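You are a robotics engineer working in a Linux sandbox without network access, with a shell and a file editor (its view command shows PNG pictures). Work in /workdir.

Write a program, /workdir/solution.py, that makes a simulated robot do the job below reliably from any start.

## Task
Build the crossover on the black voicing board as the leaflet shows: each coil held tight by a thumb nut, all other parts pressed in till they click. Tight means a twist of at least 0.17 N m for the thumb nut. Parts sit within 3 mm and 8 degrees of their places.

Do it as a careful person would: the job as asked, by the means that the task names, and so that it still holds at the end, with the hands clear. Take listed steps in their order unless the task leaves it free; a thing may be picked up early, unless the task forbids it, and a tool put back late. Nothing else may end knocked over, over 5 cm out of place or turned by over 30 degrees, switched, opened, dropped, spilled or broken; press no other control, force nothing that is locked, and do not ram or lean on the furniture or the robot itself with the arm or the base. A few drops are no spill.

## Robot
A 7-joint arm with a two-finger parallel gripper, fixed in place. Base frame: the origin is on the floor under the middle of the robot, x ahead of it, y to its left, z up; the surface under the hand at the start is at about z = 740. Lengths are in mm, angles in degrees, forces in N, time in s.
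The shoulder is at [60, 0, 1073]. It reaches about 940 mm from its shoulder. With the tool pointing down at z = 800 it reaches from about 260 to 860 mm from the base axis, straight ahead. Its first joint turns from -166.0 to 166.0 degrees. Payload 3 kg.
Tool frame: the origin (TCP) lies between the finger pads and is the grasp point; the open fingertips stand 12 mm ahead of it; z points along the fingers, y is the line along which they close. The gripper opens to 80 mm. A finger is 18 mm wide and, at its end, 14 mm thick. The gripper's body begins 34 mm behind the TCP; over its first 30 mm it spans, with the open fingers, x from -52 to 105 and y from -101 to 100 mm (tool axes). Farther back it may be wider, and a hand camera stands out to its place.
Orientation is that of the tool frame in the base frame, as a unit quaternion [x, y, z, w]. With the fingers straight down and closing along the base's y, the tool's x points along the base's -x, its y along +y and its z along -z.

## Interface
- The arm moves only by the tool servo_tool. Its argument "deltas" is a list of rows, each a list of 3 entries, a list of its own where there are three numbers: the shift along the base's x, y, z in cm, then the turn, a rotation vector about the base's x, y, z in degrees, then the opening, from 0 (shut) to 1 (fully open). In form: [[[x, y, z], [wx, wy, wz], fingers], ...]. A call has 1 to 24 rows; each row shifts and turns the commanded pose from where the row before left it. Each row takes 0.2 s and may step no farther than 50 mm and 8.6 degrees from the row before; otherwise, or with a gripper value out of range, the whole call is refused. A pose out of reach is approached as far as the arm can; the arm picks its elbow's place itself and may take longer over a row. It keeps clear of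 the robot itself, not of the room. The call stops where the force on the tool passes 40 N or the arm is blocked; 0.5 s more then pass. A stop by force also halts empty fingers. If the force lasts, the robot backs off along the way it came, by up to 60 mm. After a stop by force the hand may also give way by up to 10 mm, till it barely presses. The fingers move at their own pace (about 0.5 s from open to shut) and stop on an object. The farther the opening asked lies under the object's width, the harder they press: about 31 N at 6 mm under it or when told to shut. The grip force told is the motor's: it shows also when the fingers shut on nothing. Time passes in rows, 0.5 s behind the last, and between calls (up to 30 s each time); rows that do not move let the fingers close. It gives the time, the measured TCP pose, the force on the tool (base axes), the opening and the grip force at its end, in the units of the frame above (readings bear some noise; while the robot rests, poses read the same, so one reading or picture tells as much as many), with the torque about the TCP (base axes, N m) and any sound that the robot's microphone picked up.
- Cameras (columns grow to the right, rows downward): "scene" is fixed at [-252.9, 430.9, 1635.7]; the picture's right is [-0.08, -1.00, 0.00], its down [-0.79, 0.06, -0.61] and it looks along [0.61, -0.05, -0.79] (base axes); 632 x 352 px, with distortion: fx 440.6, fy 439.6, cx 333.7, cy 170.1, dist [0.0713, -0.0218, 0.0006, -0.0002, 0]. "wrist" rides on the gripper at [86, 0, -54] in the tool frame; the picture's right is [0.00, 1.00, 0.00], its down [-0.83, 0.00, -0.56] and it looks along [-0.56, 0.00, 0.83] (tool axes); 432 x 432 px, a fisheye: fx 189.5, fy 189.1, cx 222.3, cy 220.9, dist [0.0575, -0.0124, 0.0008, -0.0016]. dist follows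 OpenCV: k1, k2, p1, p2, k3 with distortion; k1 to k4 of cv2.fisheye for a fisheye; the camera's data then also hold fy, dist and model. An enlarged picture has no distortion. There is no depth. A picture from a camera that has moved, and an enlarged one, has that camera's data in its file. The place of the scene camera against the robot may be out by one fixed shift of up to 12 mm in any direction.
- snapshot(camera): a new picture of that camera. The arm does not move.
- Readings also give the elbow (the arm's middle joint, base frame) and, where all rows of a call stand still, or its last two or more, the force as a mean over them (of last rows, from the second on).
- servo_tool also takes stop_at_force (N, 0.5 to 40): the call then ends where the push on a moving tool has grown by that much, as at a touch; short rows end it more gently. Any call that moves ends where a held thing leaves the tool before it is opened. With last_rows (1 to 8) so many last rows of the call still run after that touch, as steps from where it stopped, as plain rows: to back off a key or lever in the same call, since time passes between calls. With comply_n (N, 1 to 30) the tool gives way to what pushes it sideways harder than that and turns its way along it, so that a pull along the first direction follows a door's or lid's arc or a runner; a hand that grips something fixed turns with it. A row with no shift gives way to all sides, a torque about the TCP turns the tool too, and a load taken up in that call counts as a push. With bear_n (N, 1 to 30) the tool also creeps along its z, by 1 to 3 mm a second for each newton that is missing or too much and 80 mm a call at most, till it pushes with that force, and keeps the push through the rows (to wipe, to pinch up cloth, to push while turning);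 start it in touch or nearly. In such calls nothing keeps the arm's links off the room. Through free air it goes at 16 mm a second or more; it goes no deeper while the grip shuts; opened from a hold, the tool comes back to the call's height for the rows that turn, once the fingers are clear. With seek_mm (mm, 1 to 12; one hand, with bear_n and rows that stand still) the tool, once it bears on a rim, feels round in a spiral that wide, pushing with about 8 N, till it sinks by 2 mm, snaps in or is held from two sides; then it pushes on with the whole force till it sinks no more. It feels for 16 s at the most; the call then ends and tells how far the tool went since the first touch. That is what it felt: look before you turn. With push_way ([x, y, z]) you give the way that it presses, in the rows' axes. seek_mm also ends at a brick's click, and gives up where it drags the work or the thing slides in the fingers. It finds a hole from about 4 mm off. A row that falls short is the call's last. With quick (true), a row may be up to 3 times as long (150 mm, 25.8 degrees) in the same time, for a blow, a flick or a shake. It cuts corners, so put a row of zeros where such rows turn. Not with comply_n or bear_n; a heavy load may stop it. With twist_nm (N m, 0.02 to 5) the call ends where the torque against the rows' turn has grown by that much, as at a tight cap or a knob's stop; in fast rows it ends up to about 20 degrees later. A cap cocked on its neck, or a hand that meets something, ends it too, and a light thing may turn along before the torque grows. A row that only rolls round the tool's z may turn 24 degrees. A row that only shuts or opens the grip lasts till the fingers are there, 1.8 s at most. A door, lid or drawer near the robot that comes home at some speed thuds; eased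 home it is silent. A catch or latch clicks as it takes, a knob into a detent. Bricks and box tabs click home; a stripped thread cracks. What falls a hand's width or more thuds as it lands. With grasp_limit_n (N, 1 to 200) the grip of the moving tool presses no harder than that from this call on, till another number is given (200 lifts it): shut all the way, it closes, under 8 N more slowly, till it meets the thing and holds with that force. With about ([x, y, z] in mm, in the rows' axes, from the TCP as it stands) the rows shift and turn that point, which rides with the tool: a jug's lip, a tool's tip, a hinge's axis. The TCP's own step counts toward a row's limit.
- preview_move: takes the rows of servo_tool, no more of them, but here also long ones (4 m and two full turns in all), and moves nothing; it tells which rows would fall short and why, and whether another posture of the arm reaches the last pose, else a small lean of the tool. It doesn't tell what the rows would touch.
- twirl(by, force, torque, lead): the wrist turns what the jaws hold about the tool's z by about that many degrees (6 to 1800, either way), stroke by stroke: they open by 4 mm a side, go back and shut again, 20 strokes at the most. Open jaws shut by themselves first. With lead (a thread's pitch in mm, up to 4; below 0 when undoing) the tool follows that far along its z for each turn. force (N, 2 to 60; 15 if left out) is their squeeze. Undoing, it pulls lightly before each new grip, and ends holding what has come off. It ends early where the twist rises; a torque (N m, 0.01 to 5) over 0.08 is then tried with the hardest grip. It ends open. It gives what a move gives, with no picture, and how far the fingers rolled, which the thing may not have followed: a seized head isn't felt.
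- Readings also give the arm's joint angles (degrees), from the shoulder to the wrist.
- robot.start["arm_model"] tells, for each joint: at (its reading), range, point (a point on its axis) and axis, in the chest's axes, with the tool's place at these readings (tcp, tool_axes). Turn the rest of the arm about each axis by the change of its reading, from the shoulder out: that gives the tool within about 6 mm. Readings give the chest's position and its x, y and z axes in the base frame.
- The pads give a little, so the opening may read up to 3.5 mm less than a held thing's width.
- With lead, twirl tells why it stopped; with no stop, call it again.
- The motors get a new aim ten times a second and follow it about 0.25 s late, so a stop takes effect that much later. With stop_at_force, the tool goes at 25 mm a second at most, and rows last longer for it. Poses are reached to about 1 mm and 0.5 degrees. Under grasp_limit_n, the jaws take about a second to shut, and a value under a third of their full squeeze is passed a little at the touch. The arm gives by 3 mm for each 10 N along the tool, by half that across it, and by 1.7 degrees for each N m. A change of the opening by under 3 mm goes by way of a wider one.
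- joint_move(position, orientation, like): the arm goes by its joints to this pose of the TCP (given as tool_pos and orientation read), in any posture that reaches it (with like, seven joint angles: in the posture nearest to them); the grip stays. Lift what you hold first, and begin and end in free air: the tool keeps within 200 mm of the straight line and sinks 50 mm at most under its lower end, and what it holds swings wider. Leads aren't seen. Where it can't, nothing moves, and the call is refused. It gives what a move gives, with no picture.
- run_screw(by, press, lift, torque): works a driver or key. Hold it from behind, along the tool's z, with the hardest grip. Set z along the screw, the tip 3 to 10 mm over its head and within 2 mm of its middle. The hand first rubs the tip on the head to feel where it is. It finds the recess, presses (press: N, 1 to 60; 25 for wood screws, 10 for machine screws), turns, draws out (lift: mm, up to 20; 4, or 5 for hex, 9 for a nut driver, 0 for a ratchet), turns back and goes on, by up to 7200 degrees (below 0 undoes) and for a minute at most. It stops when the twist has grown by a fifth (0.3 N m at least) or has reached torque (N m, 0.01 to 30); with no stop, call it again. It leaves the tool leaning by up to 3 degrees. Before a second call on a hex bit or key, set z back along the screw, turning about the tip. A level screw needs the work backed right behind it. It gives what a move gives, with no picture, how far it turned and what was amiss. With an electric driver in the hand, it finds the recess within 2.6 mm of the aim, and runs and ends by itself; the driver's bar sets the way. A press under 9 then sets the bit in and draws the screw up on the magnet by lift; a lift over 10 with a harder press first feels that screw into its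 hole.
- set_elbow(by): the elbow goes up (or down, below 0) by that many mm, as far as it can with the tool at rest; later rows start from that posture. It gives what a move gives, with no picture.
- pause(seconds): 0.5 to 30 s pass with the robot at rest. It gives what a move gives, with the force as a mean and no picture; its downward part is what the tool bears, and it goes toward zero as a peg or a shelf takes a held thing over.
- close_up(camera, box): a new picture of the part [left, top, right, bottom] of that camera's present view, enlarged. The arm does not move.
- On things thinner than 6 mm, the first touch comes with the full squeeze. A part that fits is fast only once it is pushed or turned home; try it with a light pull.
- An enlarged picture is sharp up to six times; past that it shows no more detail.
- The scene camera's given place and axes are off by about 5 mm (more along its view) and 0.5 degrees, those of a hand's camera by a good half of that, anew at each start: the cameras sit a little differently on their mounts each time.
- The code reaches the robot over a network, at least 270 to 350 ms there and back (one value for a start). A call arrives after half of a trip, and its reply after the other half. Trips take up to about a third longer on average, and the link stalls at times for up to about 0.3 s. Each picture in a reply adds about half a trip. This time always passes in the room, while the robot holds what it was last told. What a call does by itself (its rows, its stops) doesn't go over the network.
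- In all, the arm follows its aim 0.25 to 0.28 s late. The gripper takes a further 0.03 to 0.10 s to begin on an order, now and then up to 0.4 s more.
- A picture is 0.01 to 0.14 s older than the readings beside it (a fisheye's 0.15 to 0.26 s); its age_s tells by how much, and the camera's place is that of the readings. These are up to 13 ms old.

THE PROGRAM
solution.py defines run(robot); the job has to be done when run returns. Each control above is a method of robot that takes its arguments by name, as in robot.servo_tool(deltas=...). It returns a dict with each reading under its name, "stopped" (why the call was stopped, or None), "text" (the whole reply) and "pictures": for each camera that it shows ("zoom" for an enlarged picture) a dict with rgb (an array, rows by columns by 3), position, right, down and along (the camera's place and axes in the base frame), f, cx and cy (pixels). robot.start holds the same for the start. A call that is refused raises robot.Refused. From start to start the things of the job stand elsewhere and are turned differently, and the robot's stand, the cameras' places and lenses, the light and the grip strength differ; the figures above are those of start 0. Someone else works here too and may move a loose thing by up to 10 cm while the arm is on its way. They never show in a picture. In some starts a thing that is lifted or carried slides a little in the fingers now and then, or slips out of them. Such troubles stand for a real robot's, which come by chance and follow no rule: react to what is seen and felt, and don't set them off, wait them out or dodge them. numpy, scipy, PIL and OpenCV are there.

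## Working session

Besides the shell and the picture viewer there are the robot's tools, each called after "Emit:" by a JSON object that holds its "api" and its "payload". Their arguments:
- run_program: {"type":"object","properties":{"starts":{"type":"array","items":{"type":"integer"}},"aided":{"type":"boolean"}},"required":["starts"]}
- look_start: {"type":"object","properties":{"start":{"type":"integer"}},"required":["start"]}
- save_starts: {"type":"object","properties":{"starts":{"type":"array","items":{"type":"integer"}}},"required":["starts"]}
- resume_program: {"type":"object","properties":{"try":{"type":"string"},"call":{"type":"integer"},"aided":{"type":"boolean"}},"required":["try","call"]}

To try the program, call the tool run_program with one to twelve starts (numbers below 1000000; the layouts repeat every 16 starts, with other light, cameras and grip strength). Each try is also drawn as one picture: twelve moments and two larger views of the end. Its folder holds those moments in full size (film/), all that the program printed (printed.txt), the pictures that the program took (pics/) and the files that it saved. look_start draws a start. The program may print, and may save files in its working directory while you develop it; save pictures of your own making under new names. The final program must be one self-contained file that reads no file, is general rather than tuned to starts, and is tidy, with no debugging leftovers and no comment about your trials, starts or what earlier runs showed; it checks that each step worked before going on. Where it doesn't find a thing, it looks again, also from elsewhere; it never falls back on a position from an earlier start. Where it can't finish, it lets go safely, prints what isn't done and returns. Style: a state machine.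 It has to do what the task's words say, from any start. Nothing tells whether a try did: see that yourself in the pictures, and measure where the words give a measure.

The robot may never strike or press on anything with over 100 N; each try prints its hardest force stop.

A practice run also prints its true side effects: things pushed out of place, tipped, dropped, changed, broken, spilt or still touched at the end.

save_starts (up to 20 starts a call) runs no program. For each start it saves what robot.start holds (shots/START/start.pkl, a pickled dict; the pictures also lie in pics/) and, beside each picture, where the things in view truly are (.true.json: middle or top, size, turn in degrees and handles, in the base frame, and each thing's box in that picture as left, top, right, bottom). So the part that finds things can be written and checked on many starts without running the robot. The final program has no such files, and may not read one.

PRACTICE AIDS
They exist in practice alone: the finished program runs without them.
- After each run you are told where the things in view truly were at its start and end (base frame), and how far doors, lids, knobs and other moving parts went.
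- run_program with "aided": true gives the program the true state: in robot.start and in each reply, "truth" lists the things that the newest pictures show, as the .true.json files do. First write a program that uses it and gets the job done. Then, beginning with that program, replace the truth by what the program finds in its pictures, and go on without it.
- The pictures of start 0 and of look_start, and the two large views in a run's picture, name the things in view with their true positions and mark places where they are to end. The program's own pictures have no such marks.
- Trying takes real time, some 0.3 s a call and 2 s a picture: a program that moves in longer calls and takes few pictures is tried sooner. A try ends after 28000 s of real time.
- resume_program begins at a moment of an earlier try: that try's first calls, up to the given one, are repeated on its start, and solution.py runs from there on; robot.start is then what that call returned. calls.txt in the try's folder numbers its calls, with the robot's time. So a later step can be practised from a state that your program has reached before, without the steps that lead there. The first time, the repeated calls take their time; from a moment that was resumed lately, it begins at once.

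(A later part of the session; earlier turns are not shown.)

Emit:
{"api": "run_program", "payload": {"starts": [20,21,22,23,24,25,26,27,28,29,30,31], "aided": true}}

```text
start 20: the program ran to its end; ended at 2215 s after 696 calls; force stops 0; side effects: none; picture: runs/030_start20/film.png
truly, at the start (base frame, mm): cream coil middle [545.0, 447.0, 753.0], turned 102.0 degrees; orange coil middle [659.0, 322.0, 751.0], turned 97.0 degrees; grey coil middle [585.0, 349.0, 749.0], turned -80.0 degrees; white resistor middle [410.0, 456.0, 746.0], turned -125.0 degrees; green resistor middle [333.0, 17.0, 746.0], turned -52.0 degrees; white resistor middle [362.0, 100.0, 746.0], turned -100.0 degrees; terminal block middle [438.0, -155.0, 752.0], turned 62.0 degrees; terminal block middle [683.0, -107.0, 752.0], turned -145.0 degrees; terminal block middle [408.0, -232.0, 752.0], turned -13.0 degrees; thumb nut middle [450.0, 291.0, 747.0], turned 106.0 degrees; thumb nut middle [491.0, 374.0, 747.0], turned 1.0 degrees; thumb nut middle [329.0, 200.0, 747.0], turned 67.0 degrees; red capacitor middle [600.0, -128.0, 767.0], turned -90.0 degrees; blue capacitor middle [600.0, -198.0, 764.0], turned -90.0 degrees; yellow capacitor middle [547.0, -196.0, 762.0], turned -90.0 degrees; round capacitor middle [487.0, -203.0, 767.0], turned 86.0 degrees
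truly, at the end (base frame, mm): cream coil middle [586.0, 223.0, 771.0], turned 46.0 degrees; orange coil middle [585.0, 141.0, 769.0], turned 93.0 degrees; grey coil middle [585.0, 70.0, 767.0], turned -112.0 degrees; white resistor middle [457.0, 43.0, 769.0], turned 90.0 degrees; green resistor middle [457.0, 113.0, 769.0], turned 90.0 degrees; white resistor middle [457.0, 183.0, 768.0], turned -90.0 degrees; terminal block middle [523.0, 251.0, 770.0], turned 90.0 degrees; terminal block middle [475.0, 251.0, 770.0], turned -90.0 degrees; terminal block middle [469.0, -21.0, 770.0], turned 90.0 degrees; thumb nut middle [455.0, 288.0, 749.0], turned -143.0 degrees; thumb nut middle [585.0, 223.0, 791.0], turned -145.0 degrees; thumb nut middle [585.0, 140.0, 787.0], turned 75.0 degrees; red capacitor middle [600.0, -128.0, 767.0], turned -90.0 degrees; blue capacitor middle [600.0, -198.0, 764.0], turned -90.0 degrees; yellow capacitor middle [547.0, -196.0, 762.0], turned -90.0 degrees; round capacitor middle [487.0, -203.0, 767.0], turned 86.0 degrees
left 6 cpu 503 min 58 MB 297 elbow,j3 [1205.8, 57.3]

start 21: the program ran to its end; ended at 4414 s after 1567 calls; force stops 0; side effects: none; picture: runs/030_start21/film.png
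truly, at the start (base frame, mm): cream coil middle [733.0, 493.0, 753.0], turned 167.0 degrees; orange coil middle [706.0, 347.0, 751.0], turned -74.0 degrees; grey coil middle [588.0, 465.0, 749.0], turned 10.0 degrees; white resistor middle [517.0, 551.0, 746.0], turned 23.0 degrees; green resistor middle [376.0, 266.0, 746.0], turned -85.0 degrees; white resistor middle [423.0, 93.0, 746.0], turned 88.0 degrees; terminal block middle [381.0, 117.0, 752.0], turned -29.0 degrees; terminal block middle [453.0, -69.0, 752.0], turned -96.0 degrees; terminal block middle [547.0, -260.0, 752.0], turned -171.0 degrees; thumb nut middle [623.0, 330.0, 747.0], turned -165.0 degrees; thumb nut middle [493.0, 360.0, 747.0], turned -96.0 degrees; thumb nut middle [398.0, 348.0, 747.0], turned 174.0 degrees; red capacitor middle [650.0, -128.0, 767.0], turned -90.0 degrees; blue capacitor middle [650.0, -198.0, 764.0], turned -90.0 degrees; yellow capacitor middle [597.0, -196.0, 762.0], turned -90.0 degrees; round capacitor middle [582.0, -157.0, 768.0], turned 139.0 degrees
truly, at the end (base frame, mm): cream coil middle [635.0, 224.0, 771.0], turned -44.0 degrees; orange coil middle [634.0, 140.0, 769.0], turned -166.0 degrees; grey coil middle [636.0, 71.0, 767.0], turned -80.0 degrees; white resistor middle [507.0, 183.0, 768.0], turned 90.0 degrees; green resistor middle [507.0, 113.0, 768.0], turned -90.0 degrees; white resistor middle [507.0, 43.0, 768.0], turned -90.0 degrees; terminal block middle [525.0, 251.0, 770.0], turned 89.0 degrees; terminal block middle [519.0, -21.0, 770.0], turned -90.0 degrees; terminal block middle [573.0, 251.0, 770.0], turned -91.0 degrees; thumb nut middle [635.0, 70.0, 784.0], turned 116.0 degrees; thumb nut middle [635.0, 140.0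, 787.0], turned 113.0 degrees; thumb nut middle [635.0, 223.0, 791.0], turned 58.0 degrees; red capacitor middle [568.0, 183.0, 787.0], turned -86.0 degrees; blue capacitor middle [650.0, -198.0, 764.0], turned -90.0 degrees; yellow capacitor middle [597.0, -196.0, 762.0], turned -90.0 degrees; round capacitor middle [582.0, -157.0, 768.0], turned 139.0 degrees
left 5 cpu 862 min 89 MB 488 elbow,j3 [1086.3, 128.1]

start 22: the program ran to its end; ended at 2974 s after 1075 calls; force stops 0; side effects: none; picture: runs/030_start22/film.png
truly, at the start (base frame, mm): cream coil middle [87.0, 835.0, 753.0], turned -37.0 degrees; orange coil middle [184.0, 688.0, 751.0], turned -46.0 degrees; grey coil middle [97.0, 625.0, 749.0], turned 45.0 degrees; white resistor middle [15.0, 623.0, 746.0], turned 146.0 degrees; green resistor middle [0.0, 481.0, 746.0], turned -141.0 degrees; white resistor middle [188.0, 302.0, 746.0], turned -97.0 degrees; terminal block middle [250.0, 223.0, 752.0], turned 40.0 degrees; terminal block middle [419.0, 515.0, 752.0], turned -88.0 degrees; terminal block middle [488.0, 436.0, 752.0], turned -135.0 degrees; thumb nut middle [76.0, 481.0, 747.0], turned -46.0 degrees; thumb nut middle [41.0, 559.0, 747.0], turned 85.0 degrees; thumb nut middle [-77.0, 589.0, 747.0], turned 71.0 degrees; red capacitor middle [515.0, 334.0, 767.0], turned -44.0 degrees; blue capacitor middle [564.0, 284.0, 764.0], turned -45.0 degrees; yellow capacitor middle [525.0, 248.0, 762.0], turned -45.0 degrees; round capacitor middle [500.0, 304.0, 774.0], turned -54.0 degrees
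truly, at the end (base frame, mm): cream coil middle [256.0, 571.0, 771.0], turned 131.0 degrees; orange coil middle [315.0, 512.0, 769.0], turned -59.0 degrees; grey coil middle [364.0, 463.0, 767.0], turned 99.0 degrees; white resistor middle [293.0, 354.0, 768.0], turned 135.0 degrees; green resistor middle [243.0, 403.0, 769.0], turned 135.0 degrees; white resistor middle [194.0, 453.0, 768.0], turned -45.0 degrees; terminal block middle [192.0, 547.0, 770.0], turned -45.0 degrees; terminal block middle [158.0, 513.0, 770.0], turned 135.0 degrees; terminal block middle [346.0, 317.0, 770.0], turned -46.0 degrees; thumb nut middle [364.0, 463.0, 784.0], turned -89.0 degrees; thumb nut middle [256.0, 571.0, 791.0], turned 49.0 degrees; thumb nut middle [315.0, 513.0, 787.0], turned 86.0 degrees; red capacitor middle [232.0, 501.0, 779.0], turned -45.0 degrees; blue capacitor middle [280.0, 454.0, 777.0], turned -45.0 degrees; yellow capacitor middle [321.0, 413.0, 774.0], turned -45.0 degrees; round capacitor middle [420.0, 410.0, 782.0], turned -45.0 degrees
left 0 cpu 522 min 69 MB 353 elbow,j3 [1081.8, 57.9]

start 23: the program ran to its end; ended at 1928 s after 730 calls; force stops 0; side effects: xo term2 on the floor; picture: runs/030_start23/film.png
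truly, at the start (base frame, mm): cream coil middle [791.0, 430.0, 753.0], turned -84.0 degrees; orange coil middle [610.0, 341.0, 751.0], turned 96.0 degrees; grey coil middle [659.0, 423.0, 749.0], turned 111.0 degrees; white resistor middle [695.0, 283.0, 746.0], turned 129.0 degrees; green resistor middle [406.0, 255.0, 746.0], turned 98.0 degrees; white resistor middle [403.0, -24.0, 746.0], turned 133.0 degrees; terminal block middle [418.0, -96.0, 752.0], turned 41.0 degrees; terminal block middle [428.0, -229.0, 752.0], turned 14.0 degrees; terminal block middle [453.0, -356.0, 752.0], turned -114.0 degrees; thumb nut middle [553.0, 309.0, 747.0], turned -29.0 degrees; thumb nut middle [489.0, 340.0, 747.0], turned 177.0 degrees; thumb nut middle [535.0, 369.0, 747.0], turned -99.0 degrees; red capacitor middle [650.0, -178.0, 767.0], turned -90.0 degrees; blue capacitor middle [650.0, -248.0, 764.0], turned -90.0 degrees; yellow capacitor middle [597.0, -246.0, 762.0], turned -90.0 degrees; round capacitor middle [597.0, -176.0, 770.0], turned -90.0 degrees
truly, at the end (base frame, mm): cream coil middle [791.0, 430.0, 753.0], turned -84.0 degrees; orange coil middle [610.0, 341.0, 751.0], turned 96.0 degrees; grey coil middle [659.0, 423.0, 749.0], turned 111.0 degrees; white resistor middle [507.0, 133.0, 768.0], turned 90.0 degrees; green resistor middle [507.0, 63.0, 769.0], turned 90.0 degrees; white resistor middle [507.0, -7.0, 769.0], turned -90.0 degrees; terminal block middle [573.0, 201.0, 770.0], turned 90.0 degrees; terminal block middle [221.0, -71.0, 7.0], turned 171.0 degrees; terminal block middle [525.0, 201.0, 770.0], turned -90.0 degrees; thumb nut middle [553.0, 309.0, 747.0], turned -29.0 degrees; thumb nut middle [489.0, 340.0, 747.0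], turned 177.0 degrees; thumb nut middle [535.0, 369.0, 747.0], turned -99.0 degrees; red capacitor middle [650.0, -178.0, 767.0], turned -90.0 degrees; blue capacitor middle [650.0, -248.0, 764.0], turned -90.0 degrees; yellow capacitor middle [597.0, -246.0, 762.0], turned -90.0 degrees; round capacitor middle [597.0, -176.0, 770.0], turned -90.0 degrees
left 12 cpu 584 min 55 MB 340 elbow,j3 [1189.9, 42.7]

start 24: the program ran to its end; ended at 3652 s after 1369 calls; force stops 0; side effects: xo film blue on the floor; picture: runs/030_start24/film.png
truly, at the start (base frame, mm): cream coil middle [272.0, 829.0, 753.0], turned 75.0 degrees; orange coil middle [255.0, 705.0, 751.0], turned 55.0 degrees; grey coil middle [150.0, 653.0, 749.0], turned 66.0 degrees; white resistor middle [116.0, 582.0, 746.0], turned -103.0 degrees; green resistor middle [150.0, 450.0, 746.0], turned -29.0 degrees; white resistor middle [346.0, 296.0, 746.0], turned 19.0 degrees; terminal block middle [525.0, 88.0, 752.0], turned 42.0 degrees; terminal block middle [395.0, 210.0, 752.0], turned 158.0 degrees; terminal block middle [476.0, 250.0, 752.0], turned 169.0 degrees; thumb nut middle [264.0, 431.0, 747.0], turned -13.0 degrees; thumb nut middle [172.0, 498.0, 747.0], turned -69.0 degrees; thumb nut middle [91.0, 628.0, 747.0], turned 45.0 degrees; red capacitor middle [621.0, 369.0, 767.0], turned -45.0 degrees; blue capacitor middle [670.0, 320.0, 764.0], turned -45.0 degrees; yellow capacitor middle [631.0, 284.0, 762.0], turned -45.0 degrees; round capacitor middle [582.0, 333.0, 770.0], turned -45.0 degrees
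truly, at the end (base frame, mm): cream coil middle [361.0, 607.0, 771.0], turned 29.0 degrees; orange coil middle [421.0, 548.0, 769.0], turned 155.0 degrees; grey coil middle [470.0, 499.0, 767.0], turned 115.0 degrees; white resistor middle [399.0, 389.0, 768.0], turned -45.0 degrees; green resistor middle [349.0, 439.0, 768.0], turned -45.0 degrees; white resistor middle [300.0, 488.0, 768.0], turned -45.0 degrees; terminal block middle [298.0, 583.0, 770.0], turned 134.0 degrees; terminal block middle [264.0, 549.0, 770.0], turned 135.0 degrees; terminal block middle [453.0, 352.0, 770.0], turned 135.0 degrees; thumb nut middle [362.0, 607.0, 791.0], turned -84.0 degrees; thumb nut middle [421.0, 548.0, 787.0], turned -167.0 degrees; thumb nut middle [470.0, 499.0, 784.0], turned -57.0 degrees; red capacitor middle [338.0, 537.0, 779.0], turned -45.0 degrees; blue capacitor middle [418.0, 12.0, 16.0], turned 40.0 degrees; yellow capacitor middle [631.0, 284.0, 762.0], turned -45.0 degrees; round capacitor middle [582.0, 333.0, 770.0], turned -45.0 degrees
left 4 cpu 648 min 79 MB 458 elbow,j3 [1053.9, 111.4]

start 25: the program ran to its end; ended at 2992 s after 1120 calls; force stops 0; side effects: xo nut1 on the floor; picture: runs/030_start25/film.png
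truly, at the start (base frame, mm): cream coil middle [146.0, 783.0, 753.0], turned 170.0 degrees; orange coil middle [107.0, 700.0, 751.0], turned 78.0 degrees; grey coil middle [26.0, 752.0, 749.0], turned -38.0 degrees; white resistor middle [67.0, 597.0, 746.0], turned 38.0 degrees; green resistor middle [116.0, 378.0, 746.0], turned -42.0 degrees; white resistor middle [239.0, 289.0, 746.0], turned -5.0 degrees; terminal block middle [550.0, 399.0, 752.0], turned -176.0 degrees; terminal block middle [317.0, 215.0, 752.0], turned 1.0 degrees; terminal block middle [358.0, 102.0, 752.0], turned -178.0 degrees; thumb nut middle [226.0, 674.0, 747.0], turned -121.0 degrees; thumb nut middle [81.0, 510.0, 747.0], turned -24.0 degrees; thumb nut middle [41.0, 668.0, 747.0], turned 67.0 degrees; red capacitor middle [515.0, 334.0, 767.0], turned -45.0 degrees; blue capacitor middle [564.0, 284.0, 764.0], turned -45.0 degrees; yellow capacitor middle [525.0, 248.0, 762.0], turned -45.0 degrees; round capacitor middle [476.0, 298.0, 770.0], turned -45.0 degrees
truly, at the end (base frame, mm): cream coil middle [256.0, 572.0, 771.0], turned -179.0 degrees; orange coil middle [314.0, 513.0, 769.0], turned 37.0 degrees; grey coil middle [364.0, 464.0, 767.0], turned -45.0 degrees; white resistor middle [194.0, 453.0, 769.0], turned 135.0 degrees; green resistor middle [243.0, 403.0, 768.0], turned -45.0 degrees; white resistor middle [293.0, 353.0, 769.0], turned -45.0 degrees; terminal block middle [158.0, 513.0, 770.0], turned 135.0 degrees; terminal block middle [346.0, 317.0, 770.0], turned -45.0 degrees; terminal block middle [192.0, 547.0, 770.0], turned -45.0 degrees; thumb nut middle [315.0, 513.0, 787.0], turned -126.0 degrees; thumb nut middle [256.0, 571.0, 791.0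], turned 86.0 degrees; red capacitor middle [515.0, 334.0, 767.0], turned -45.0 degrees; blue capacitor middle [564.0, 284.0, 764.0], turned -45.0 degrees; yellow capacitor middle [489.0, 568.0, 746.0], turned -71.0 degrees; round capacitor middle [476.0, 298.0, 770.0], turned -45.0 degrees; round capacitor middle [437.0, 259.0, 770.0], turned -45.0 degrees
left 6 cpu 596 min 71 MB 406 elbow,j3 [1112.1, 60.6]

start 26: the program ran to its end; ended at 3885 s after 1397 calls; force stops 1, the hardest at 40 N; side effects: none; picture: runs/030_start26/film.png
truly, at the start (base frame, mm): cream coil middle [700.0, -130.0, 753.0], turned -143.0 degrees; orange coil middle [560.0, -138.0, 751.0], turned -51.0 degrees; grey coil middle [635.0, -170.0, 749.0], turned 62.0 degrees; white resistor middle [278.0, -122.0, 746.0], turned -148.0 degrees; green resistor middle [149.0, -243.0, 746.0], turned -100.0 degrees; white resistor middle [48.0, -468.0, 746.0], turned 86.0 degrees; terminal block middle [227.0, -222.0, 752.0], turned 29.0 degrees; terminal block middle [230.0, -699.0, 752.0], turned 71.0 degrees; terminal block middle [266.0, -518.0, 752.0], turned -100.0 degrees; thumb nut middle [451.0, -145.0, 747.0], turned 164.0 degrees; thumb nut middle [387.0, -51.0, 747.0], turned 3.0 degrees; thumb nut middle [485.0, -56.0, 747.0], turned -41.0 degrees; red capacitor middle [228.0, -550.0, 767.0], turned -135.0 degrees; blue capacitor middle [178.0, -600.0, 764.0], turned -135.0 degrees; yellow capacitor middle [142.0, -561.0, 762.0], turned -135.0 degrees; round capacitor middle [192.0, -511.0, 770.0], turned -135.0 degrees
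truly, at the end (base frame, mm): cream coil middle [465.0, -291.0, 771.0], turned 146.0 degrees; orange coil middle [406.0, -350.0, 769.0], turned -156.0 degrees; grey coil middle [357.0, -400.0, 767.0], turned -130.0 degrees; white resistor middle [247.0, -328.0, 769.0], turned 45.0 degrees; green resistor middle [297.0, -279.0, 768.0], turned -135.0 degrees; white resistor middle [347.0, -229.0, 768.0], turned -135.0 degrees; terminal block middle [211.0, -382.0, 770.0], turned -135.0 degrees; terminal block middle [441.0, -228.0, 770.0], turned 45.0 degrees; terminal block middle [407.0, -194.0, 770.0], turned 45.0 degrees; thumb nut middle [465.0, -291.0, 791.0], turned 94.0 degrees; thumb nut middle [407.0, -350.0, 787.0], turned 85.0 degrees; thumb nut middle [357.0, -400.0, 784.0], turned -172.0 degrees; red capacitor middle [395.0, -268.0, 779.0], turned -135.0 degrees; blue capacitor middle [348.0, -316.0, 776.0], turned -135.0 degrees; yellow capacitor middle [307.0, -357.0, 773.0], turned -135.0 degrees; round capacitor middle [304.0, -455.0, 782.0], turned -135.0 degrees
left 0 cpu 795 min 87 MB 405 elbow,j3 [1005.3, 143.8]

start 27: the program ran to its end; ended at 2163 s after 795 calls; force stops 0; side effects: xo term2 on the floor; picture: runs/030_start27/film.png
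truly, at the start (base frame, mm): cream coil middle [170.0, 795.0, 753.0], turned 123.0 degrees; orange coil middle [286.0, 797.0, 751.0], turned 27.0 degrees; grey coil middle [34.0, 688.0, 749.0], turned -162.0 degrees; white resistor middle [210.0, 507.0, 746.0], turned -22.0 degrees; green resistor middle [317.0, 435.0, 746.0], turned 143.0 degrees; white resistor middle [383.0, 336.0, 746.0], turned -111.0 degrees; terminal block middle [664.0, 513.0, 752.0], turned 139.0 degrees; terminal block middle [573.0, 564.0, 752.0], turned 152.0 degrees; terminal block middle [372.0, 394.0, 752.0], turned 86.0 degrees; thumb nut middle [177.0, 686.0, 747.0], turned 59.0 degrees; thumb nut middle [146.0, 725.0, 747.0], turned -64.0 degrees; thumb nut middle [152.0, 541.0, 747.0], turned -98.0 degrees; red capacitor middle [621.0, 440.0, 767.0], turned -45.0 degrees; blue capacitor middle [670.0, 390.0, 764.0], turned -45.0 degrees; yellow capacitor middle [632.0, 354.0, 762.0], turned -46.0 degrees; round capacitor middle [602.0, 357.0, 767.0], turned -136.0 degrees
truly, at the end (base frame, mm): cream coil middle [170.0, 795.0, 753.0], turned 123.0 degrees; orange coil middle [286.0, 797.0, 751.0], turned 27.0 degrees; grey coil middle [34.0, 688.0, 749.0], turned -162.0 degrees; white resistor middle [399.0, 460.0, 768.0], turned -45.0 degrees; green resistor middle [349.0, 509.0, 769.0], turned 135.0 degrees; white resistor middle [300.0, 559.0, 769.0], turned -45.0 degrees; terminal block middle [264.0, 619.0, 770.0], turned 135.0 degrees; terminal block middle [232.0, 218.0, 11.0], turned -135.0 degrees; terminal block middle [298.0, 653.0, 770.0], turned -45.0 degrees; thumb nut middle [177.0, 686.0, 747.0], turned 59.0 degrees; thumb nut middle [146.0, 725.0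, 747.0], turned -64.0 degrees; thumb nut middle [152.0, 541.0, 747.0], turned -98.0 degrees; red capacitor middle [621.0, 440.0, 767.0], turned -45.0 degrees; blue capacitor middle [670.0, 390.0, 764.0], turned -45.0 degrees; yellow capacitor middle [632.0, 354.0, 762.0], turned -46.0 degrees; round capacitor middle [602.0, 357.0, 767.0], turned -136.0 degrees
left 12 cpu 678 min 60 MB 354 elbow,j3 [1129.3, 126.8]

start 28: the program ran to its end; ended at 2341 s after 767 calls; force stops 0; side effects: none; picture: runs/030_start28/film.png
truly, at the start (base frame, mm): cream coil middle [175.0, 807.0, 753.0], turned 116.0 degrees; orange coil middle [303.0, 703.0, 751.0], turned -115.0 degrees; grey coil middle [84.0, 688.0, 749.0], turned -162.0 degrees; white resistor middle [386.0, 212.0, 746.0], turned 38.0 degrees; green resistor middle [250.0, 355.0, 746.0], turned 180.0 degrees; white resistor middle [69.0, 529.0, 746.0], turned 37.0 degrees; terminal block middle [228.0, 305.0, 752.0], turned -147.0 degrees; terminal block middle [542.0, 453.0, 752.0], turned 54.0 degrees; terminal block middle [268.0, 264.0, 752.0], turned -41.0 degrees; thumb nut middle [152.0, 662.0, 747.0], turned 103.0 degrees; thumb nut middle [130.0, 470.0, 747.0], turned -159.0 degrees; thumb nut middle [52.0, 583.0, 747.0], turned -5.0 degrees; red capacitor middle [550.0, 369.0, 767.0], turned -45.0 degrees; blue capacitor middle [600.0, 320.0, 764.0], turned -45.0 degrees; yellow capacitor middle [561.0, 283.0, 762.0], turned -46.0 degrees; round capacitor middle [519.0, 310.0, 768.0], turned -137.0 degrees
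truly, at the end (base frame, mm): cream coil middle [291.0, 606.0, 771.0], turned 25.0 degrees; orange coil middle [349.0, 548.0, 769.0], turned -127.0 degrees; grey coil middle [400.0, 498.0, 767.0], turned -48.0 degrees; white resistor middle [328.0, 389.0, 769.0], turned 135.0 degrees; green resistor middle [278.0, 439.0, 769.0], turned 135.0 degrees; white resistor middle [229.0, 488.0, 768.0], turned -45.0 degrees; terminal block middle [194.0, 549.0, 770.0], turned 135.0 degrees; terminal block middle [382.0, 352.0, 770.0], turned 134.0 degrees; terminal block middle [228.0, 583.0, 770.0], turned -45.0 degrees; thumb nut middle [291.0, 607.0, 791.0], turned 128.0 degrees; thumb nut middle [350.0, 548.0, 787.0], turned -105.0 degrees; thumb nut middle [400.0, 498.0, 784.0], turned 144.0 degrees; red capacitor middle [550.0, 369.0, 767.0], turned -45.0 degrees; blue capacitor middle [600.0, 320.0, 764.0], turned -45.0 degrees; yellow capacitor middle [561.0, 283.0, 762.0], turned -46.0 degrees; round capacitor middle [519.0, 310.0, 768.0], turned -137.0 degrees
left 6 cpu 452 min 61 MB 299 elbow,j3 [1039.1, 146.2]

start 29: the program ran to its end; ended at 2062 s after 779 calls; force stops 0; side effects: xo term1 on the floor; picture: runs/030_start29/film.png
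truly, at the start (base frame, mm): cream coil middle [806.0, -263.0, 753.0], turned 68.0 degrees; orange coil middle [643.0, -469.0, 751.0], turned -135.0 degrees; grey coil middle [700.0, -155.0, 749.0], turned 35.0 degrees; white resistor middle [552.0, -110.0, 746.0], turned -125.0 degrees; green resistor middle [267.0, -327.0, 746.0], turned -3.0 degrees; white resistor middle [231.0, -440.0, 746.0], turned -74.0 degrees; terminal block middle [510.0, -605.0, 752.0], turned -117.0 degrees; terminal block middle [377.0, -722.0, 752.0], turned 5.0 degrees; terminal block middle [225.0, -804.0, 752.0], turned -92.0 degrees; thumb nut middle [671.0, -335.0, 747.0], turned -174.0 degrees; thumb nut middle [419.0, -230.0, 747.0], turned -11.0 degrees; thumb nut middle [498.0, -172.0, 747.0], turned -98.0 degrees; red capacitor middle [334.0, -656.0, 767.0], turned -135.0 degrees; blue capacitor middle [284.0, -706.0, 764.0], turned -135.0 degrees; yellow capacitor middle [248.0, -667.0, 762.0], turned -135.0 degrees; round capacitor middle [239.0, -595.0, 768.0], turned -23.0 degrees
truly, at the end (base frame, mm): cream coil middle [806.0, -263.0, 753.0], turned 68.0 degrees; orange coil middle [643.0, -469.0, 751.0], turned -135.0 degrees; grey coil middle [700.0, -155.0, 749.0], turned 35.0 degrees; white resistor middle [354.0, -434.0, 769.0], turned -135.0 degrees; green resistor middle [403.0, -385.0, 769.0], turned 45.0 degrees; white resistor middle [452.0, -335.0, 769.0], turned 45.0 degrees; terminal block middle [513.0, -300.0, 770.0], turned -135.0 degrees; terminal block middle [547.0, -334.0, 770.0], turned -135.0 degrees; thumb nut middle [671.0, -335.0, 747.0], turned -174.0 degrees; thumb nut middle [419.0, -230.0, 747.0], turned -11.0 degrees; thumb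 nut middle [498.0, -172.0, 747.0], turned -98.0 degrees; red capacitor middle [334.0, -656.0, 767.0], turned -135.0 degrees; blue capacitor middle [284.0, -706.0, 764.0], turned -135.0 degrees; yellow capacitor middle [248.0, -667.0, 762.0], turned -135.0 degrees; round capacitor middle [239.0, -595.0, 768.0], turned -23.0 degrees; round capacitor middle [272.0, -622.0, 768.0], turned 113.0 degrees
left 12 cpu 627 min 58 MB 349 elbow,j3 [1105.6, 140.9]

start 30: the program ran to its end; ended at 2432 s after 848 calls; force stops 0; side effects: none; picture: runs/030_start30/film.png
truly, at the start (base frame, mm): cream coil middle [266.0, 775.0, 753.0], turned 173.0 degrees; orange coil middle [238.0, 648.0, 751.0], turned -8.0 degrees; grey coil middle [114.0, 682.0, 749.0], turned 55.0 degrees; white resistor middle [248.0, 274.0, 746.0], turned 57.0 degrees; green resistor middle [51.0, 426.0, 746.0], turned -26.0 degrees; white resistor middle [161.0, 332.0, 746.0], turned -64.0 degrees; terminal block middle [300.0, 241.0, 752.0], turned 73.0 degrees; terminal block middle [500.0, -15.0, 752.0], turned -31.0 degrees; terminal block middle [406.0, 199.0, 752.0], turned 108.0 degrees; thumb nut middle [167.0, 584.0, 747.0], turned 4.0 degrees; thumb nut middle [128.0, 402.0, 747.0], turned 154.0 degrees; thumb nut middle [65.0, 620.0, 747.0], turned 158.0 degrees; red capacitor middle [550.0, 298.0, 767.0], turned -45.0 degrees; blue capacitor middle [600.0, 249.0, 764.0], turned -45.0 degrees; yellow capacitor middle [561.0, 213.0, 762.0], turned -45.0 degrees; round capacitor middle [518.0, 176.0, 768.0], turned 72.0 degrees
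truly, at the end (base frame, mm): cream coil middle [291.0, 536.0, 771.0], turned -172.0 degrees; orange coil middle [350.0, 477.0, 769.0], turned -83.0 degrees; grey coil middle [399.0, 427.0, 767.0], turned -20.0 degrees; white resistor middle [328.0, 318.0, 769.0], turned 135.0 degrees; green resistor middle [279.0, 368.0, 768.0], turned -45.0 degrees; white resistor middle [229.0, 417.0, 769.0], turned -45.0 degrees; terminal block middle [382.0, 281.0, 770.0], turned 135.0 degrees; terminal block middle [228.0, 512.0, 770.0], turned -45.0 degrees; terminal block middle [194.0, 478.0, 770.0], turned 135.0 degrees; thumb nut middle [291.0, 536.0, 791.0], turned 1.0 degrees; thumb nut middle [400.0, 428.0, 784.0], turned -153.0 degrees; thumb nut middle [350.0, 477.0, 787.0], turned -151.0 degrees; red capacitor middle [268.0, 466.0, 779.0], turned -45.0 degrees; blue capacitor middle [315.0, 418.0, 776.0], turned 135.0 degrees; yellow capacitor middle [356.0, 378.0, 773.0], turned -45.0 degrees; round capacitor middle [455.0, 374.0, 782.0], turned -45.0 degrees
left 0 cpu 332 min 59 MB 317 elbow,j3 [1127.9, 121.6]

start 31: the program ran to its end; ended at 2296 s after 869 calls; force stops 0; side effects: xo term1 on the floor; picture: runs/030_start31/film.png
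truly, at the start (base frame, mm): cream coil middle [704.0, 474.0, 753.0], turned -111.0 degrees; orange coil middle [685.0, 356.0, 751.0], turned 25.0 degrees; grey coil middle [584.0, 467.0, 749.0], turned 168.0 degrees; white resistor middle [382.0, -32.0, 746.0], turned 84.0 degrees; green resistor middle [409.0, -148.0, 746.0], turned -153.0 degrees; white resistor middle [384.0, 152.0, 746.0], turned -151.0 degrees; terminal block middle [402.0, 86.0, 752.0], turned -104.0 degrees; terminal block middle [365.0, 247.0, 752.0], turned -110.0 degrees; terminal block middle [562.0, -211.0, 752.0], turned -142.0 degrees; thumb nut middle [474.0, 523.0, 747.0], turned -130.0 degrees; thumb nut middle [458.0, 391.0, 747.0], turned 12.0 degrees; thumb nut middle [335.0, 525.0, 747.0], turned -91.0 degrees; red capacitor middle [600.0, -78.0, 767.0], turned -90.0 degrees; blue capacitor middle [600.0, -148.0, 764.0], turned -90.0 degrees; yellow capacitor middle [547.0, -146.0, 762.0], turned -90.0 degrees; round capacitor middle [505.0, -195.0, 754.0], turned 0.0 degrees
truly, at the end (base frame, mm): cream coil middle [704.0, 474.0, 753.0], turned -111.0 degrees; orange coil middle [685.0, 356.0, 751.0], turned 25.0 degrees; grey coil middle [584.0, 467.0, 749.0], turned 168.0 degrees; white resistor middle [457.0, 233.0, 768.0], turned 90.0 degrees; green resistor middle [457.0, 163.0, 768.0], turned -90.0 degrees; white resistor middle [457.0, 93.0, 769.0], turned 90.0 degrees; terminal block middle [332.0, 338.0, 7.0], turned 105.0 degrees; terminal block middle [475.0, 301.0, 770.0], turned -90.0 degrees; terminal block middle [523.0, 301.0, 770.0], turned -90.0 degrees; thumb nut middle [474.0, 523.0, 747.0], turned -130.0 degrees; thumb nut middle [458.0, 391.0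, 747.0], turned 12.0 degrees; thumb nut middle [335.0, 525.0, 747.0], turned -91.0 degrees; red capacitor middle [600.0, -78.0, 767.0], turned -90.0 degrees; blue capacitor middle [600.0, -148.0, 764.0], turned -90.0 degrees; yellow capacitor middle [547.0, -146.0, 762.0], turned -90.0 degrees; round capacitor middle [505.0, -195.0, 754.0], turned 0.0 degrees
left 12 cpu 679 min 61 MB 368 elbow,j3 [1194.9, 56.9]
```

```bash
cd /workdir; for s in 20 21 22 23 24 25 26 27 28 29 30 31; do echo "== $s"; awk '/in place/{last=$1} /INDUCED/{d=$0; getline; while($0!~/fell/) getline; print " ",last,substr(d,18,60),substr($0,10,50)} !/^ |^>|in place|not done|induced/{print " ",last,$0}' runs/030_start$s/log.txt | uniq -c | sed 's/^ *1 //; s/  */ /g' | cut -c1-130 | awk '!/no .* is in sight/ || !n++' | head -24; done
```

```text
== 20
 R2: pick: the fingers closed to 0.3 mm on the white resistor
 R2: white resistor [ 72.2 -68.7 45.1] yaw -180 tilt 1 TRUE [-25.1 42.2 -75.6] yaw -1 tilt 180
 L1: thumb nut [-231.2 -100.2 75. ] yaw -146 tilt 69 TRUE [ 65.9 31.5 -116.6] yaw -162 tilt 36
 9 L2: make_room: there is no way to take the thumb nut
== 21
 white resistor [-56.6 -78. 43.2] yaw 180 tilt 0 TRUE [ 23. -18.5 -73.8] yaw 180 tilt 0
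 pick: the fingers closed to 0.0 mm on the white resistor
 R2: choose: no white resistor is in sight
 R2: white resistor [-142.4 -179.1 77.8] yaw 64 tilt 63 TRUE [ 62. -30.3 -123.5] yaw 157 tilt 0
 LOW: terminal block [-141.6 -179.8 87.4] yaw 16 tilt 73 TRUE [ 101.5 -25.7 -126.7] yaw 173 tilt 0
 L1: orange coil [-321.5 -179. 74. ] yaw -118 tilt 69 TRUE [ 132.9 115.6 -100.8] yaw 3 tilt 90
 L3: red capacitor [-75.1 -3.9 61.1] yaw 180 tilt 0 TRUE [ 7.5 -2.3 -65.1] yaw 94 tilt 20
 16 L3: find_legs: the legs of the red capacitor are not to be seen
== 22
 white resistor [-102.2 -179.1 80.2] yaw -29 tilt 75 TRUE [ 3.1 6.5 -2.5] yaw 0 tilt 75
 R3: terminal block [-101.9 -179.6 107.5] yaw -17 tilt 78 TRUE [ 43.8 9.7 -145.4] yaw -114 tilt 90
 2 L2: carry: stopped in row 9: the held thing left the tool; the commanded pose is now the measured one
 L3: thumb nut [-181.6 17.5 60.8] yaw 33 tilt 0 TRUE [ -31.2 -24.1 -110.5] yaw 166 tilt 0
 C3: carry: stopped in row 14: the held thing left the tool; the commanded pose is now the measured one
 C4: set_down: stopped in row 13: the held thing left the tool; the commanded pose is now the measured one
 3 C4: inspect: the round capacitor is not where it seemed to be
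== 23
 R3: terminal block [ 334.7 -139.7 78.1] yaw 46 tilt 69 TRUE [ 82.5 7.8 -117.1] yaw 1 tilt 0
 17 IN: choose: no terminal block is in sight
== 24
 pick: the fingers closed to 0.2 mm on the white resistor
 R3: terminal block [ 305.8 -140.8 71.8] yaw -69 tilt 65 TRUE [ 54.5 -61.8 -114.4] yaw -153 tilt 0
 HIGH: cream coil [-212.4 67.6 67.7] yaw 30 tilt 2 TRUE [-28.3 26.3 -98. ] yaw 49 tilt 37
 3 HIGH: inspect: the cream coil is not where it seemed to be
 L3: thumb nut [-251.3 -180.9 71.5] yaw -56 tilt 67 TRUE [ 83.2 -0.8 -108. ] yaw 134 tilt 90
 L2: thumb nut [45.7 59. 56.4] yaw 30 tilt 0 TRUE [-35.6 -25.5 -91. ] yaw 180 tilt 0
 L3: red capacitor [ 335. -140.7 75.1] yaw 174 tilt 69 TRUE [ 39.4 -68.5 -113.7] yaw 147 tilt 90
 C1: blue capacitor [ 336.3 -140.1 66.5] yaw 157 tilt 66 TRUE [ 10.4 -182.3 -841.5] yaw 108 tilt 180
 16 C1: choose: no blue capacitor is in sight
== 25
 LOW: terminal block [ 49. -65.3 48.8] yaw 23 tilt 2 TRUE [ 33.1 -141.1 -97.4] yaw -153 tilt 0
 IN: choose: no terminal block is in sight
 IN: carry: stopped in row 12: the held thing left the tool; the commanded pose is now the measured one
 HIGH: cream coil [-241.8 -179.4 87.3] yaw 122 tilt 73 TRUE [ 58.5 17.2 -121.1] yaw -5 tilt 180
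 L3: thumb nut [-241.2 -180.8 104.4] yaw 58 tilt 74 TRUE [ 47.4 69.8 -146.1] yaw 75 tilt 0
 2 L2: inspect: the thumb nut is not where it seemed to be
 3 L2: check: the thumb nut is not on its seat
 L2: inspect: the thumb nut is not where it seemed to be
 L2: inspect: the thumb nut is not where it seemed to be
 L2: check: the thumb nut is not on its seat
 L2: pick: the fingers met something
 L2: check: the thumb nut is not on its seat
== 26
 pick: the fingers met something
 white resistor [-371.3 -71. 155. ] yaw 88 tilt 68 TRUE [ 76. -41.5 -189.3] yaw -8 tilt 158
 R1: green resistor [ 2.8 -68. 45.2] yaw -180 tilt 0 TRUE [ 38.2 -50.6 -97.2] yaw 1 tilt 90
 R1: inspect: the white resistor is not where it seemed to be
 R2: inspect: the white resistor is not where it seemed to be
 R2: choose: no white resistor is in sight
 2 R2: inspect: the white resistor is not where it seemed to be
 IN: terminal block [ 365.3 -129.5 26.9] yaw -159 tilt 61 TRUE [ 2.1 12.7 -72.4] yaw -71 tilt 90
 HIGH: cream coil [-360.7 -50.1 117.2] yaw -154 tilt 64 TRUE [ -6.2 117.4 -150.8] yaw -141 tilt 180
 HIGH: inspect: the cream coil is not where it seemed to be
 C1: blue capacitor [ 364.6 -129.2 78.1] yaw -84 tilt 79 TRUE [ 12.2 -55.1 -117.4] yaw 176 tilt 90
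== 27
 R3: terminal block [-134.8 -2.5 49.5] yaw 0 tilt 0 TRUE [ 28.3 -35.9 -80. ] yaw 31 tilt 180
 R3: pick: the fingers closed to 0.1 mm on the terminal block
 LOW: terminal block [ 246.7 -140. 84.2] yaw 173 tilt 65 TRUE [ -16.2 292.3 -124.6] yaw -57 tilt 0
 5 IN: choose: no terminal block is in sight
 IN: inspect: the terminal block is not where it seemed to be
 IN: inspect: the terminal block is not where it seemed to be
== 28
 LOW: terminal block [ 57.8 -179.5 80. ] yaw -76 tilt 77 TRUE [ -49.4 10.7 -122.2] yaw -123 tilt 90
 HIGH: cream coil [-192.2 -169.9 93.3] yaw -83 tilt 61 TRUE [ -23.1 -33.7 -130.1] yaw 12 tilt 0
 L2: grey coil [-89.9 53.6 63.9] yaw -0 tilt 0 TRUE [-132.4 -37. -99.1] yaw -76 tilt 90
 L3: thumb nut [-211.5 -179. 79.8] yaw -101 tilt 73 TRUE [ 27.5 -38.1 -123.1] yaw -17 tilt 180
 L2: thumb nut [-191.1 -179.9 67. ] yaw -159 tilt 64 TRUE [ 10.6 -2.8 -113.8] yaw 177 tilt 180
 L2: tighten: the thumb nut is not tight yet
 11 L2: tighten: the hand did not get to its place
 3 L2: recover: the hand did not get to its place
 L2: tighten: the hand did not get to its place
== 29
 R3: terminal block [-20.6 66.1 63.1] yaw -34 tilt 3 TRUE [ 24.1 -17.2 -95.8] yaw 14 tilt 90
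 LOW: terminal block [ 225.9 -149.5 75.8] yaw 59 tilt 77 TRUE [ -21.7 13.3 -120.7] yaw 94 tilt 90
 IN: terminal block [ 225.8 -148.9 93.7] yaw 138 tilt 76 TRUE [-350. 100.5 -113.2] yaw 87 tilt 0
 IN: choose: no terminal block is in sight
 IN: inspect: the terminal block is not where it seemed to be
 IN: inspect: the terminal block is not where it seemed to be
 IN: inspect: the terminal block is not where it seemed to be
 IN: inspect: the terminal block is not where it seemed to be
 IN: inspect: the terminal block is not where it seemed to be
== 30
 LOW: terminal block [-231. -109.5 61.4] yaw -122 tilt 72 TRUE [-31.5 -51. -99.1] yaw -171 tilt 0
 L3: carry: stopped in row 9: the held thing left the tool; the commanded pose is now the measured one
 L1: pick: the fingers closed to 0.0 mm on the thumb nut
 C1: blue capacitor [245.8 0.1 99.8] yaw 92 tilt 72 TRUE [ 19.1 27.3 -127.5] yaw -95 tilt 90
== 31
 R2: white resistor [-221.3 -150. 81.4] yaw -148 tilt 65 TRUE [ 18.8 -32.5 -126.5] yaw 5 tilt 180
 R3: terminal block [-135. -2.5 50.4] yaw 180 tilt 0 TRUE [ 26.5 1.4 -77.7] yaw 90 tilt 29
 IN: terminal block [-221.8 -150.1 89.8] yaw -82 tilt 74 TRUE [ 82. 87.6 -111.6] yaw 11 tilt 0
 16 IN: choose: no terminal block is in sight
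```

```bash
cd /workdir && python3 - <<'E'
import re
for s in (23,27,29,31):
    L=[l.rstrip() for l in open(f'runs/030_start{s}/log.txt') if 'unwound' not in l]
    i=max(k for k,l in enumerate(L) if 'INDUCED DROP terminal' in l)
    print('==',s)
    out=[re.sub(' +',' ',l)[:150] for l in L[i:] if not l.startswith('> ')]
    n=0
    for l in out:
        if 'scan' in l: l=l[:12]+' '+' '.join(re.findall(r'termina [\d.]+',l))
        print(l); n+=1
        if 'no terminal' in l or n>22: break
E
```

```text
== 23
 INDUCED DROP terminal block [ 334.7 -139.7 78.1] yaw 46 tilt 69
 fell TRUE [ 82.5 7.8 -117.1] yaw 1 tilt 0
carry: induced drop
 scan [29, 3 
 scan [37, 3 termina 0.68
 locate terminal block 0.65 [ 160.5 -156.9 -6. ] yaw 132 tilt 0 TRUE [ 0.5 -0.6 0.4] yaw -1 tilt 0 1s
 way fit 22.0 [-0. -0. 12.] [ 371. -15. -309. -34. 0. 0.] [ 551. 21. -291. -21. 0. -0.] 2s
 w 21.2 grip [ 1.19 -0. 11.86]
 hand 39 0.65 [0. 0. 0.] [0. 0. 0.] TRUE [ 0.3 -0.6 0.7] yaw 0 tilt 0 | expected
 servo 7 [-0.7 0.92 7.5 ] [ 0. -0.1 -0.3] F [-0.6, -0.5, 0.1] w 21.2 row 5: FORCE
 servo 8 bear_n=8 seek_mm=4 [-0. -0.08 -0.3 ] [-0.2 0.4 0.1] F [-2.77, -1.26, 6.27] w 21.2 snap row 8: it sank and bears again, or is held from two si
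 seat TRUE [-0. -0.4 0.4] yaw -0 tilt 0
LOW: the terminal block is in place
 scan [40, 4 termina 0.63
 locate terminal block 0.69 [ 421.3 -121.8 -6. ] yaw 156 tilt 0 TRUE [-0.3 -0.7 0.4] yaw 180 tilt 0 1s
 way fit 22.0 [-0. -0. 12.] [ 531. -42. -309. 19. -0. 0.] [ 507. 23. -291. -23. 0. -0.] 2s
 w 21.3 grip [-0.18 -0. 12.16]
 hand 42 0.66 [0. 0. 0.] [0. 0. 0.] TRUE [-0.1 -0.4 0.1] yaw 180 tilt 0 | expected
 servo 8 [-0.91 -0.68 7.7 ] [-0.1 0.1 0.1] F [-0.9, -0.7, 1.5] w 21.0 row 6: FORCE
 servo 8 bear_n=8 seek_mm=4 [-0.11 -0.38 -0.1 ] [0. 0.1 0.2] F [-0.81, -2.06, 5.41] w 21.1 snap row 8: it sank and bears again, or is held from two si
 seat TRUE [-0. -0.4 0.4] yaw 180 tilt 0
IN: the terminal block is in place
choose: no terminal block is in sight
== 27
 INDUCED DROP terminal block [ 246.7 -140. 84.2] yaw 173 tilt 65
 servo 1 [374. -82.49 95.9 ] [-63.8 -16.5 -23.6] F [-0.8, -0.6, 0.1] w 0.1 thud, thud
 fell TRUE [ -16.2 292.3 -124.6] yaw -57 tilt 0
carry: induced drop
 scan [50, 5 
 scan [58, 5 termina 0.62
 locate terminal block 0.68 [221.9 157.2 -6. ] yaw -177 tilt 0 TRUE [-0.2 0.7 0.5] yaw 1 tilt 0 1s
 way fit 22.0 [ 0. -0. 12.] [ 790. 40. -310. 8. 1. -7.] [ 651. 72. -292. -27. -3. -7.] 2s
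 w 21.2 grip [-0.25 -0. 12.36]
 hand 60 0.67 [0. 0. 0.] [0. 0. 0.] TRUE [-0. 0.5 1. ] yaw -0 tilt 0 | expected
 servo 7 [-0.39 -0.03 7.2 ] [-0. 0.2 0.2] F [-0.3, 0.0, 0.0] w 21.2 row 5: FORCE
 servo 8 bear_n=8 seek_mm=4 [ 0.25 -0.1 -0.2 ] [ 0.2 -0.2 0.2] F [-0.35, -2.9, 5.39] w 21.2 snap row 8: it sank and bears again, or is held from two s
 seat TRUE [ 0.1 -0.1 0.5] yaw 0 tilt 0
IN: the terminal block is in place
choose: no terminal block is in sight
== 29
 INDUCED DROP terminal block [ 225.8 -148.9 93.7] yaw 138 tilt 76
 fell TRUE [-350. 100.5 -113.2] yaw 87 tilt 0
carry: induced drop
 scan [59, 6 
choose: no terminal block is in sight
== 31
 INDUCED DROP terminal block [-221.8 -150.1 89.8] yaw -82 tilt 74
 servo 1 [-354.17 -84.63 98.3 ] [71.5 33.4 61.7] F [-0.2, 0.2, 0.5] w 0.0 thud
 fell TRUE [ 82. 87.6 -111.6] yaw 11 tilt 0
carry: induced drop
 scan [66, 6 
choose: no terminal block is in sight
```

```bash
cd /workdir && cat > lg.py <<'E'
import re,sys
run,pat,n=sys.argv[1],sys.argv[2],int(sys.argv[3]); which=int(sys.argv[4]) if len(sys.argv)>4 else -1; back=int(sys.argv[5]) if len(sys.argv)>5 else 0
L=[l.rstrip() for l in open(f'runs/{run}/log.txt') if 'unwound' not in l and not l.startswith('> ')]
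i=[k for k,l in enumerate(L) if re.search(pat,l)][which]-back
for l in L[i:i+n]:
    l=re.sub(' +',' ',l).replace('[ ','[').replace('-0. ','0 ').replace('. ',' ').replace('.]',']')
    print(l[:90] if 'scan' in l else l[:165])
E
python3 lg.py 030_start28 "INDUCED DROP thumb" 42 0
```

```text
 INDUCED DROP thumb nut [-211.5 -179 79.8] yaw -101 tilt 73
 fell TRUE [27.5 -38.1 -123.1] yaw -17 tilt 180
carry: induced drop
 scan [87, 88, 89, 90, 91, 92, 93, 94] thumb n 0.73, red cap 0.70, thumb n 0.70, thumb n 0
 scan [95, 96] thumb n 0.77 1s
 locate thumb nut 0.77 [-248.6 -0.6 -11 ] yaw 42 tilt 0 TRUE [-0.6 0.2 0.5] yaw 107 tilt 0 0s
 way fit 24.3 [0 0 8] [669 82 -318 5 0 -0] [649 69 -274 66 0 -0] 1s
 w 23.5 grip [0.09 0 8.09]
 hand 97 0.48 [0 0 0] [0 0 0] TRUE [0.1 0.4 1 ] yaw 106 tilt 0 | expected
 servo 9 [0.21 -0.23 5.9 ] [0.1 -0.3 -0.2] F [-0.7, 0.8, 0.0] w 23.5 row 7: FORCE
 seat TRUE [-0.6 -0.2 6.5] yaw 106 tilt 0
 check 98 0.61 5.0 TRUE [-0.6 -0.2 6.5] yaw 106 tilt 0
 twirl 720 720.0 [-0.36 -0.17 10.39] TRUE [-0.6 -0.2 4.5] yaw -158 tilt 0
 twirl 720 720.0 [-0.16 -0.47 8.59] TRUE [-0.6 -0.2 2.5] yaw -158 tilt 0
 twirl 720 720.0 [-0.16 -0.27 6.29] TRUE [-0.6 -0.2 0.5] yaw -158 tilt 0
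 twirl 720 55.0 [0.14 -0.67 8.39] TRUE [-0.6 -0.2 0.5] yaw 173 tilt 0 the twist at the wrist rose to the torque asked for
 check 99 0.61 -1.0 TRUE [-0.6 -0.2 0.5] yaw 83 tilt 0
L1: the thumb nut is in place
 scan [100, 101] thumb n 0.77, thumb n 0.59 2s
 locate thumb nut 0.73 [-125.6 -151.2 -11 ] yaw 41 tilt 0 TRUE [0.2 0.2 0.5] yaw -155 tilt 0 0s
 way fit 24.3 [0 0 8] [475 82 -318 4 0 -0] [620 62 -278 103 0 -0] 1s
 w 24.3 grip [0.23 0 8.39]
 hand 102 0.50 [0 0 0] [0 0 0] TRUE [0.1 0.1 0.2] yaw -155 tilt 0 | expected
 servo 9 [-0.79 0.2 11.1 ] [0.2 -0.2 0 ] F [0.1, 0.0, 0.5] w 24.3 row 4: FORCE
 servo 8 bear_n=8 seek_mm=4 [-0.5 -0.51 5.3 ] [0.2 -0.3 1.2] F [-0.02, 0.14, 7.15] w 23.8
 seat TRUE [-0.1 -0.2 6.5] yaw -157 tilt 0
 check 103 0.68 4.5 TRUE [-0.1 -0.2 6.5] yaw -157 tilt 0
 twirl 720 720.0 [0.07 -0.25 9.59] TRUE [-0.1 -0.2 4.5] yaw -43 tilt 0
 twirl 720 720.0 [-0.23 -0.05 7.29] TRUE [-0.1 -0.2 2.5] yaw -43 tilt 0
 twirl 720 720.0 [-0.23 0.15 7.49] TRUE [-0.1 -0.2 0.5] yaw -44 tilt 0
 twirl 720 37.0 [-0.33 -0.25 9.39] TRUE [-0.1 -0.2 0.5] yaw -60 tilt 0 the twist at the wrist rose to the torque asked for
 check 104 0.66 0.5 TRUE [-0.1 -0.2 0.5] yaw -180 tilt 0
L2: the thumb nut is in place
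 scan [105, 106] thumb n 0.63 0s
 locate thumb nut 0.62 [-186.3 -225.2 -15.6] yaw 53 tilt 3 TRUE [0.1 -0.7 5.1] yaw 90 tilt 180 2s
 way fit 24.3 [0 0 12] [462 93 -319 20 -1 2] [603 56 -277 4 0 -0] 1s
 w 23.4 grip [-0.2 0 11.89]
 servo 3 [-246.05 -243.59 34.4 ] [71.7 -48 -136.7] F [-0.03, -0.02, -0.15] w 31.4 thud
 INDUCED DROP thumb nut [-191.1 -179.9 67 ] yaw -159 tilt 64
 fell TRUE [10.6 -2.8 -113.8] yaw 177 tilt 180
carry: induced drop
 scan [107, 108, 109, 110, 111, 112, 113, 114] thumb n 0.75, red cap 0.70, blue ca 0.66, r
```

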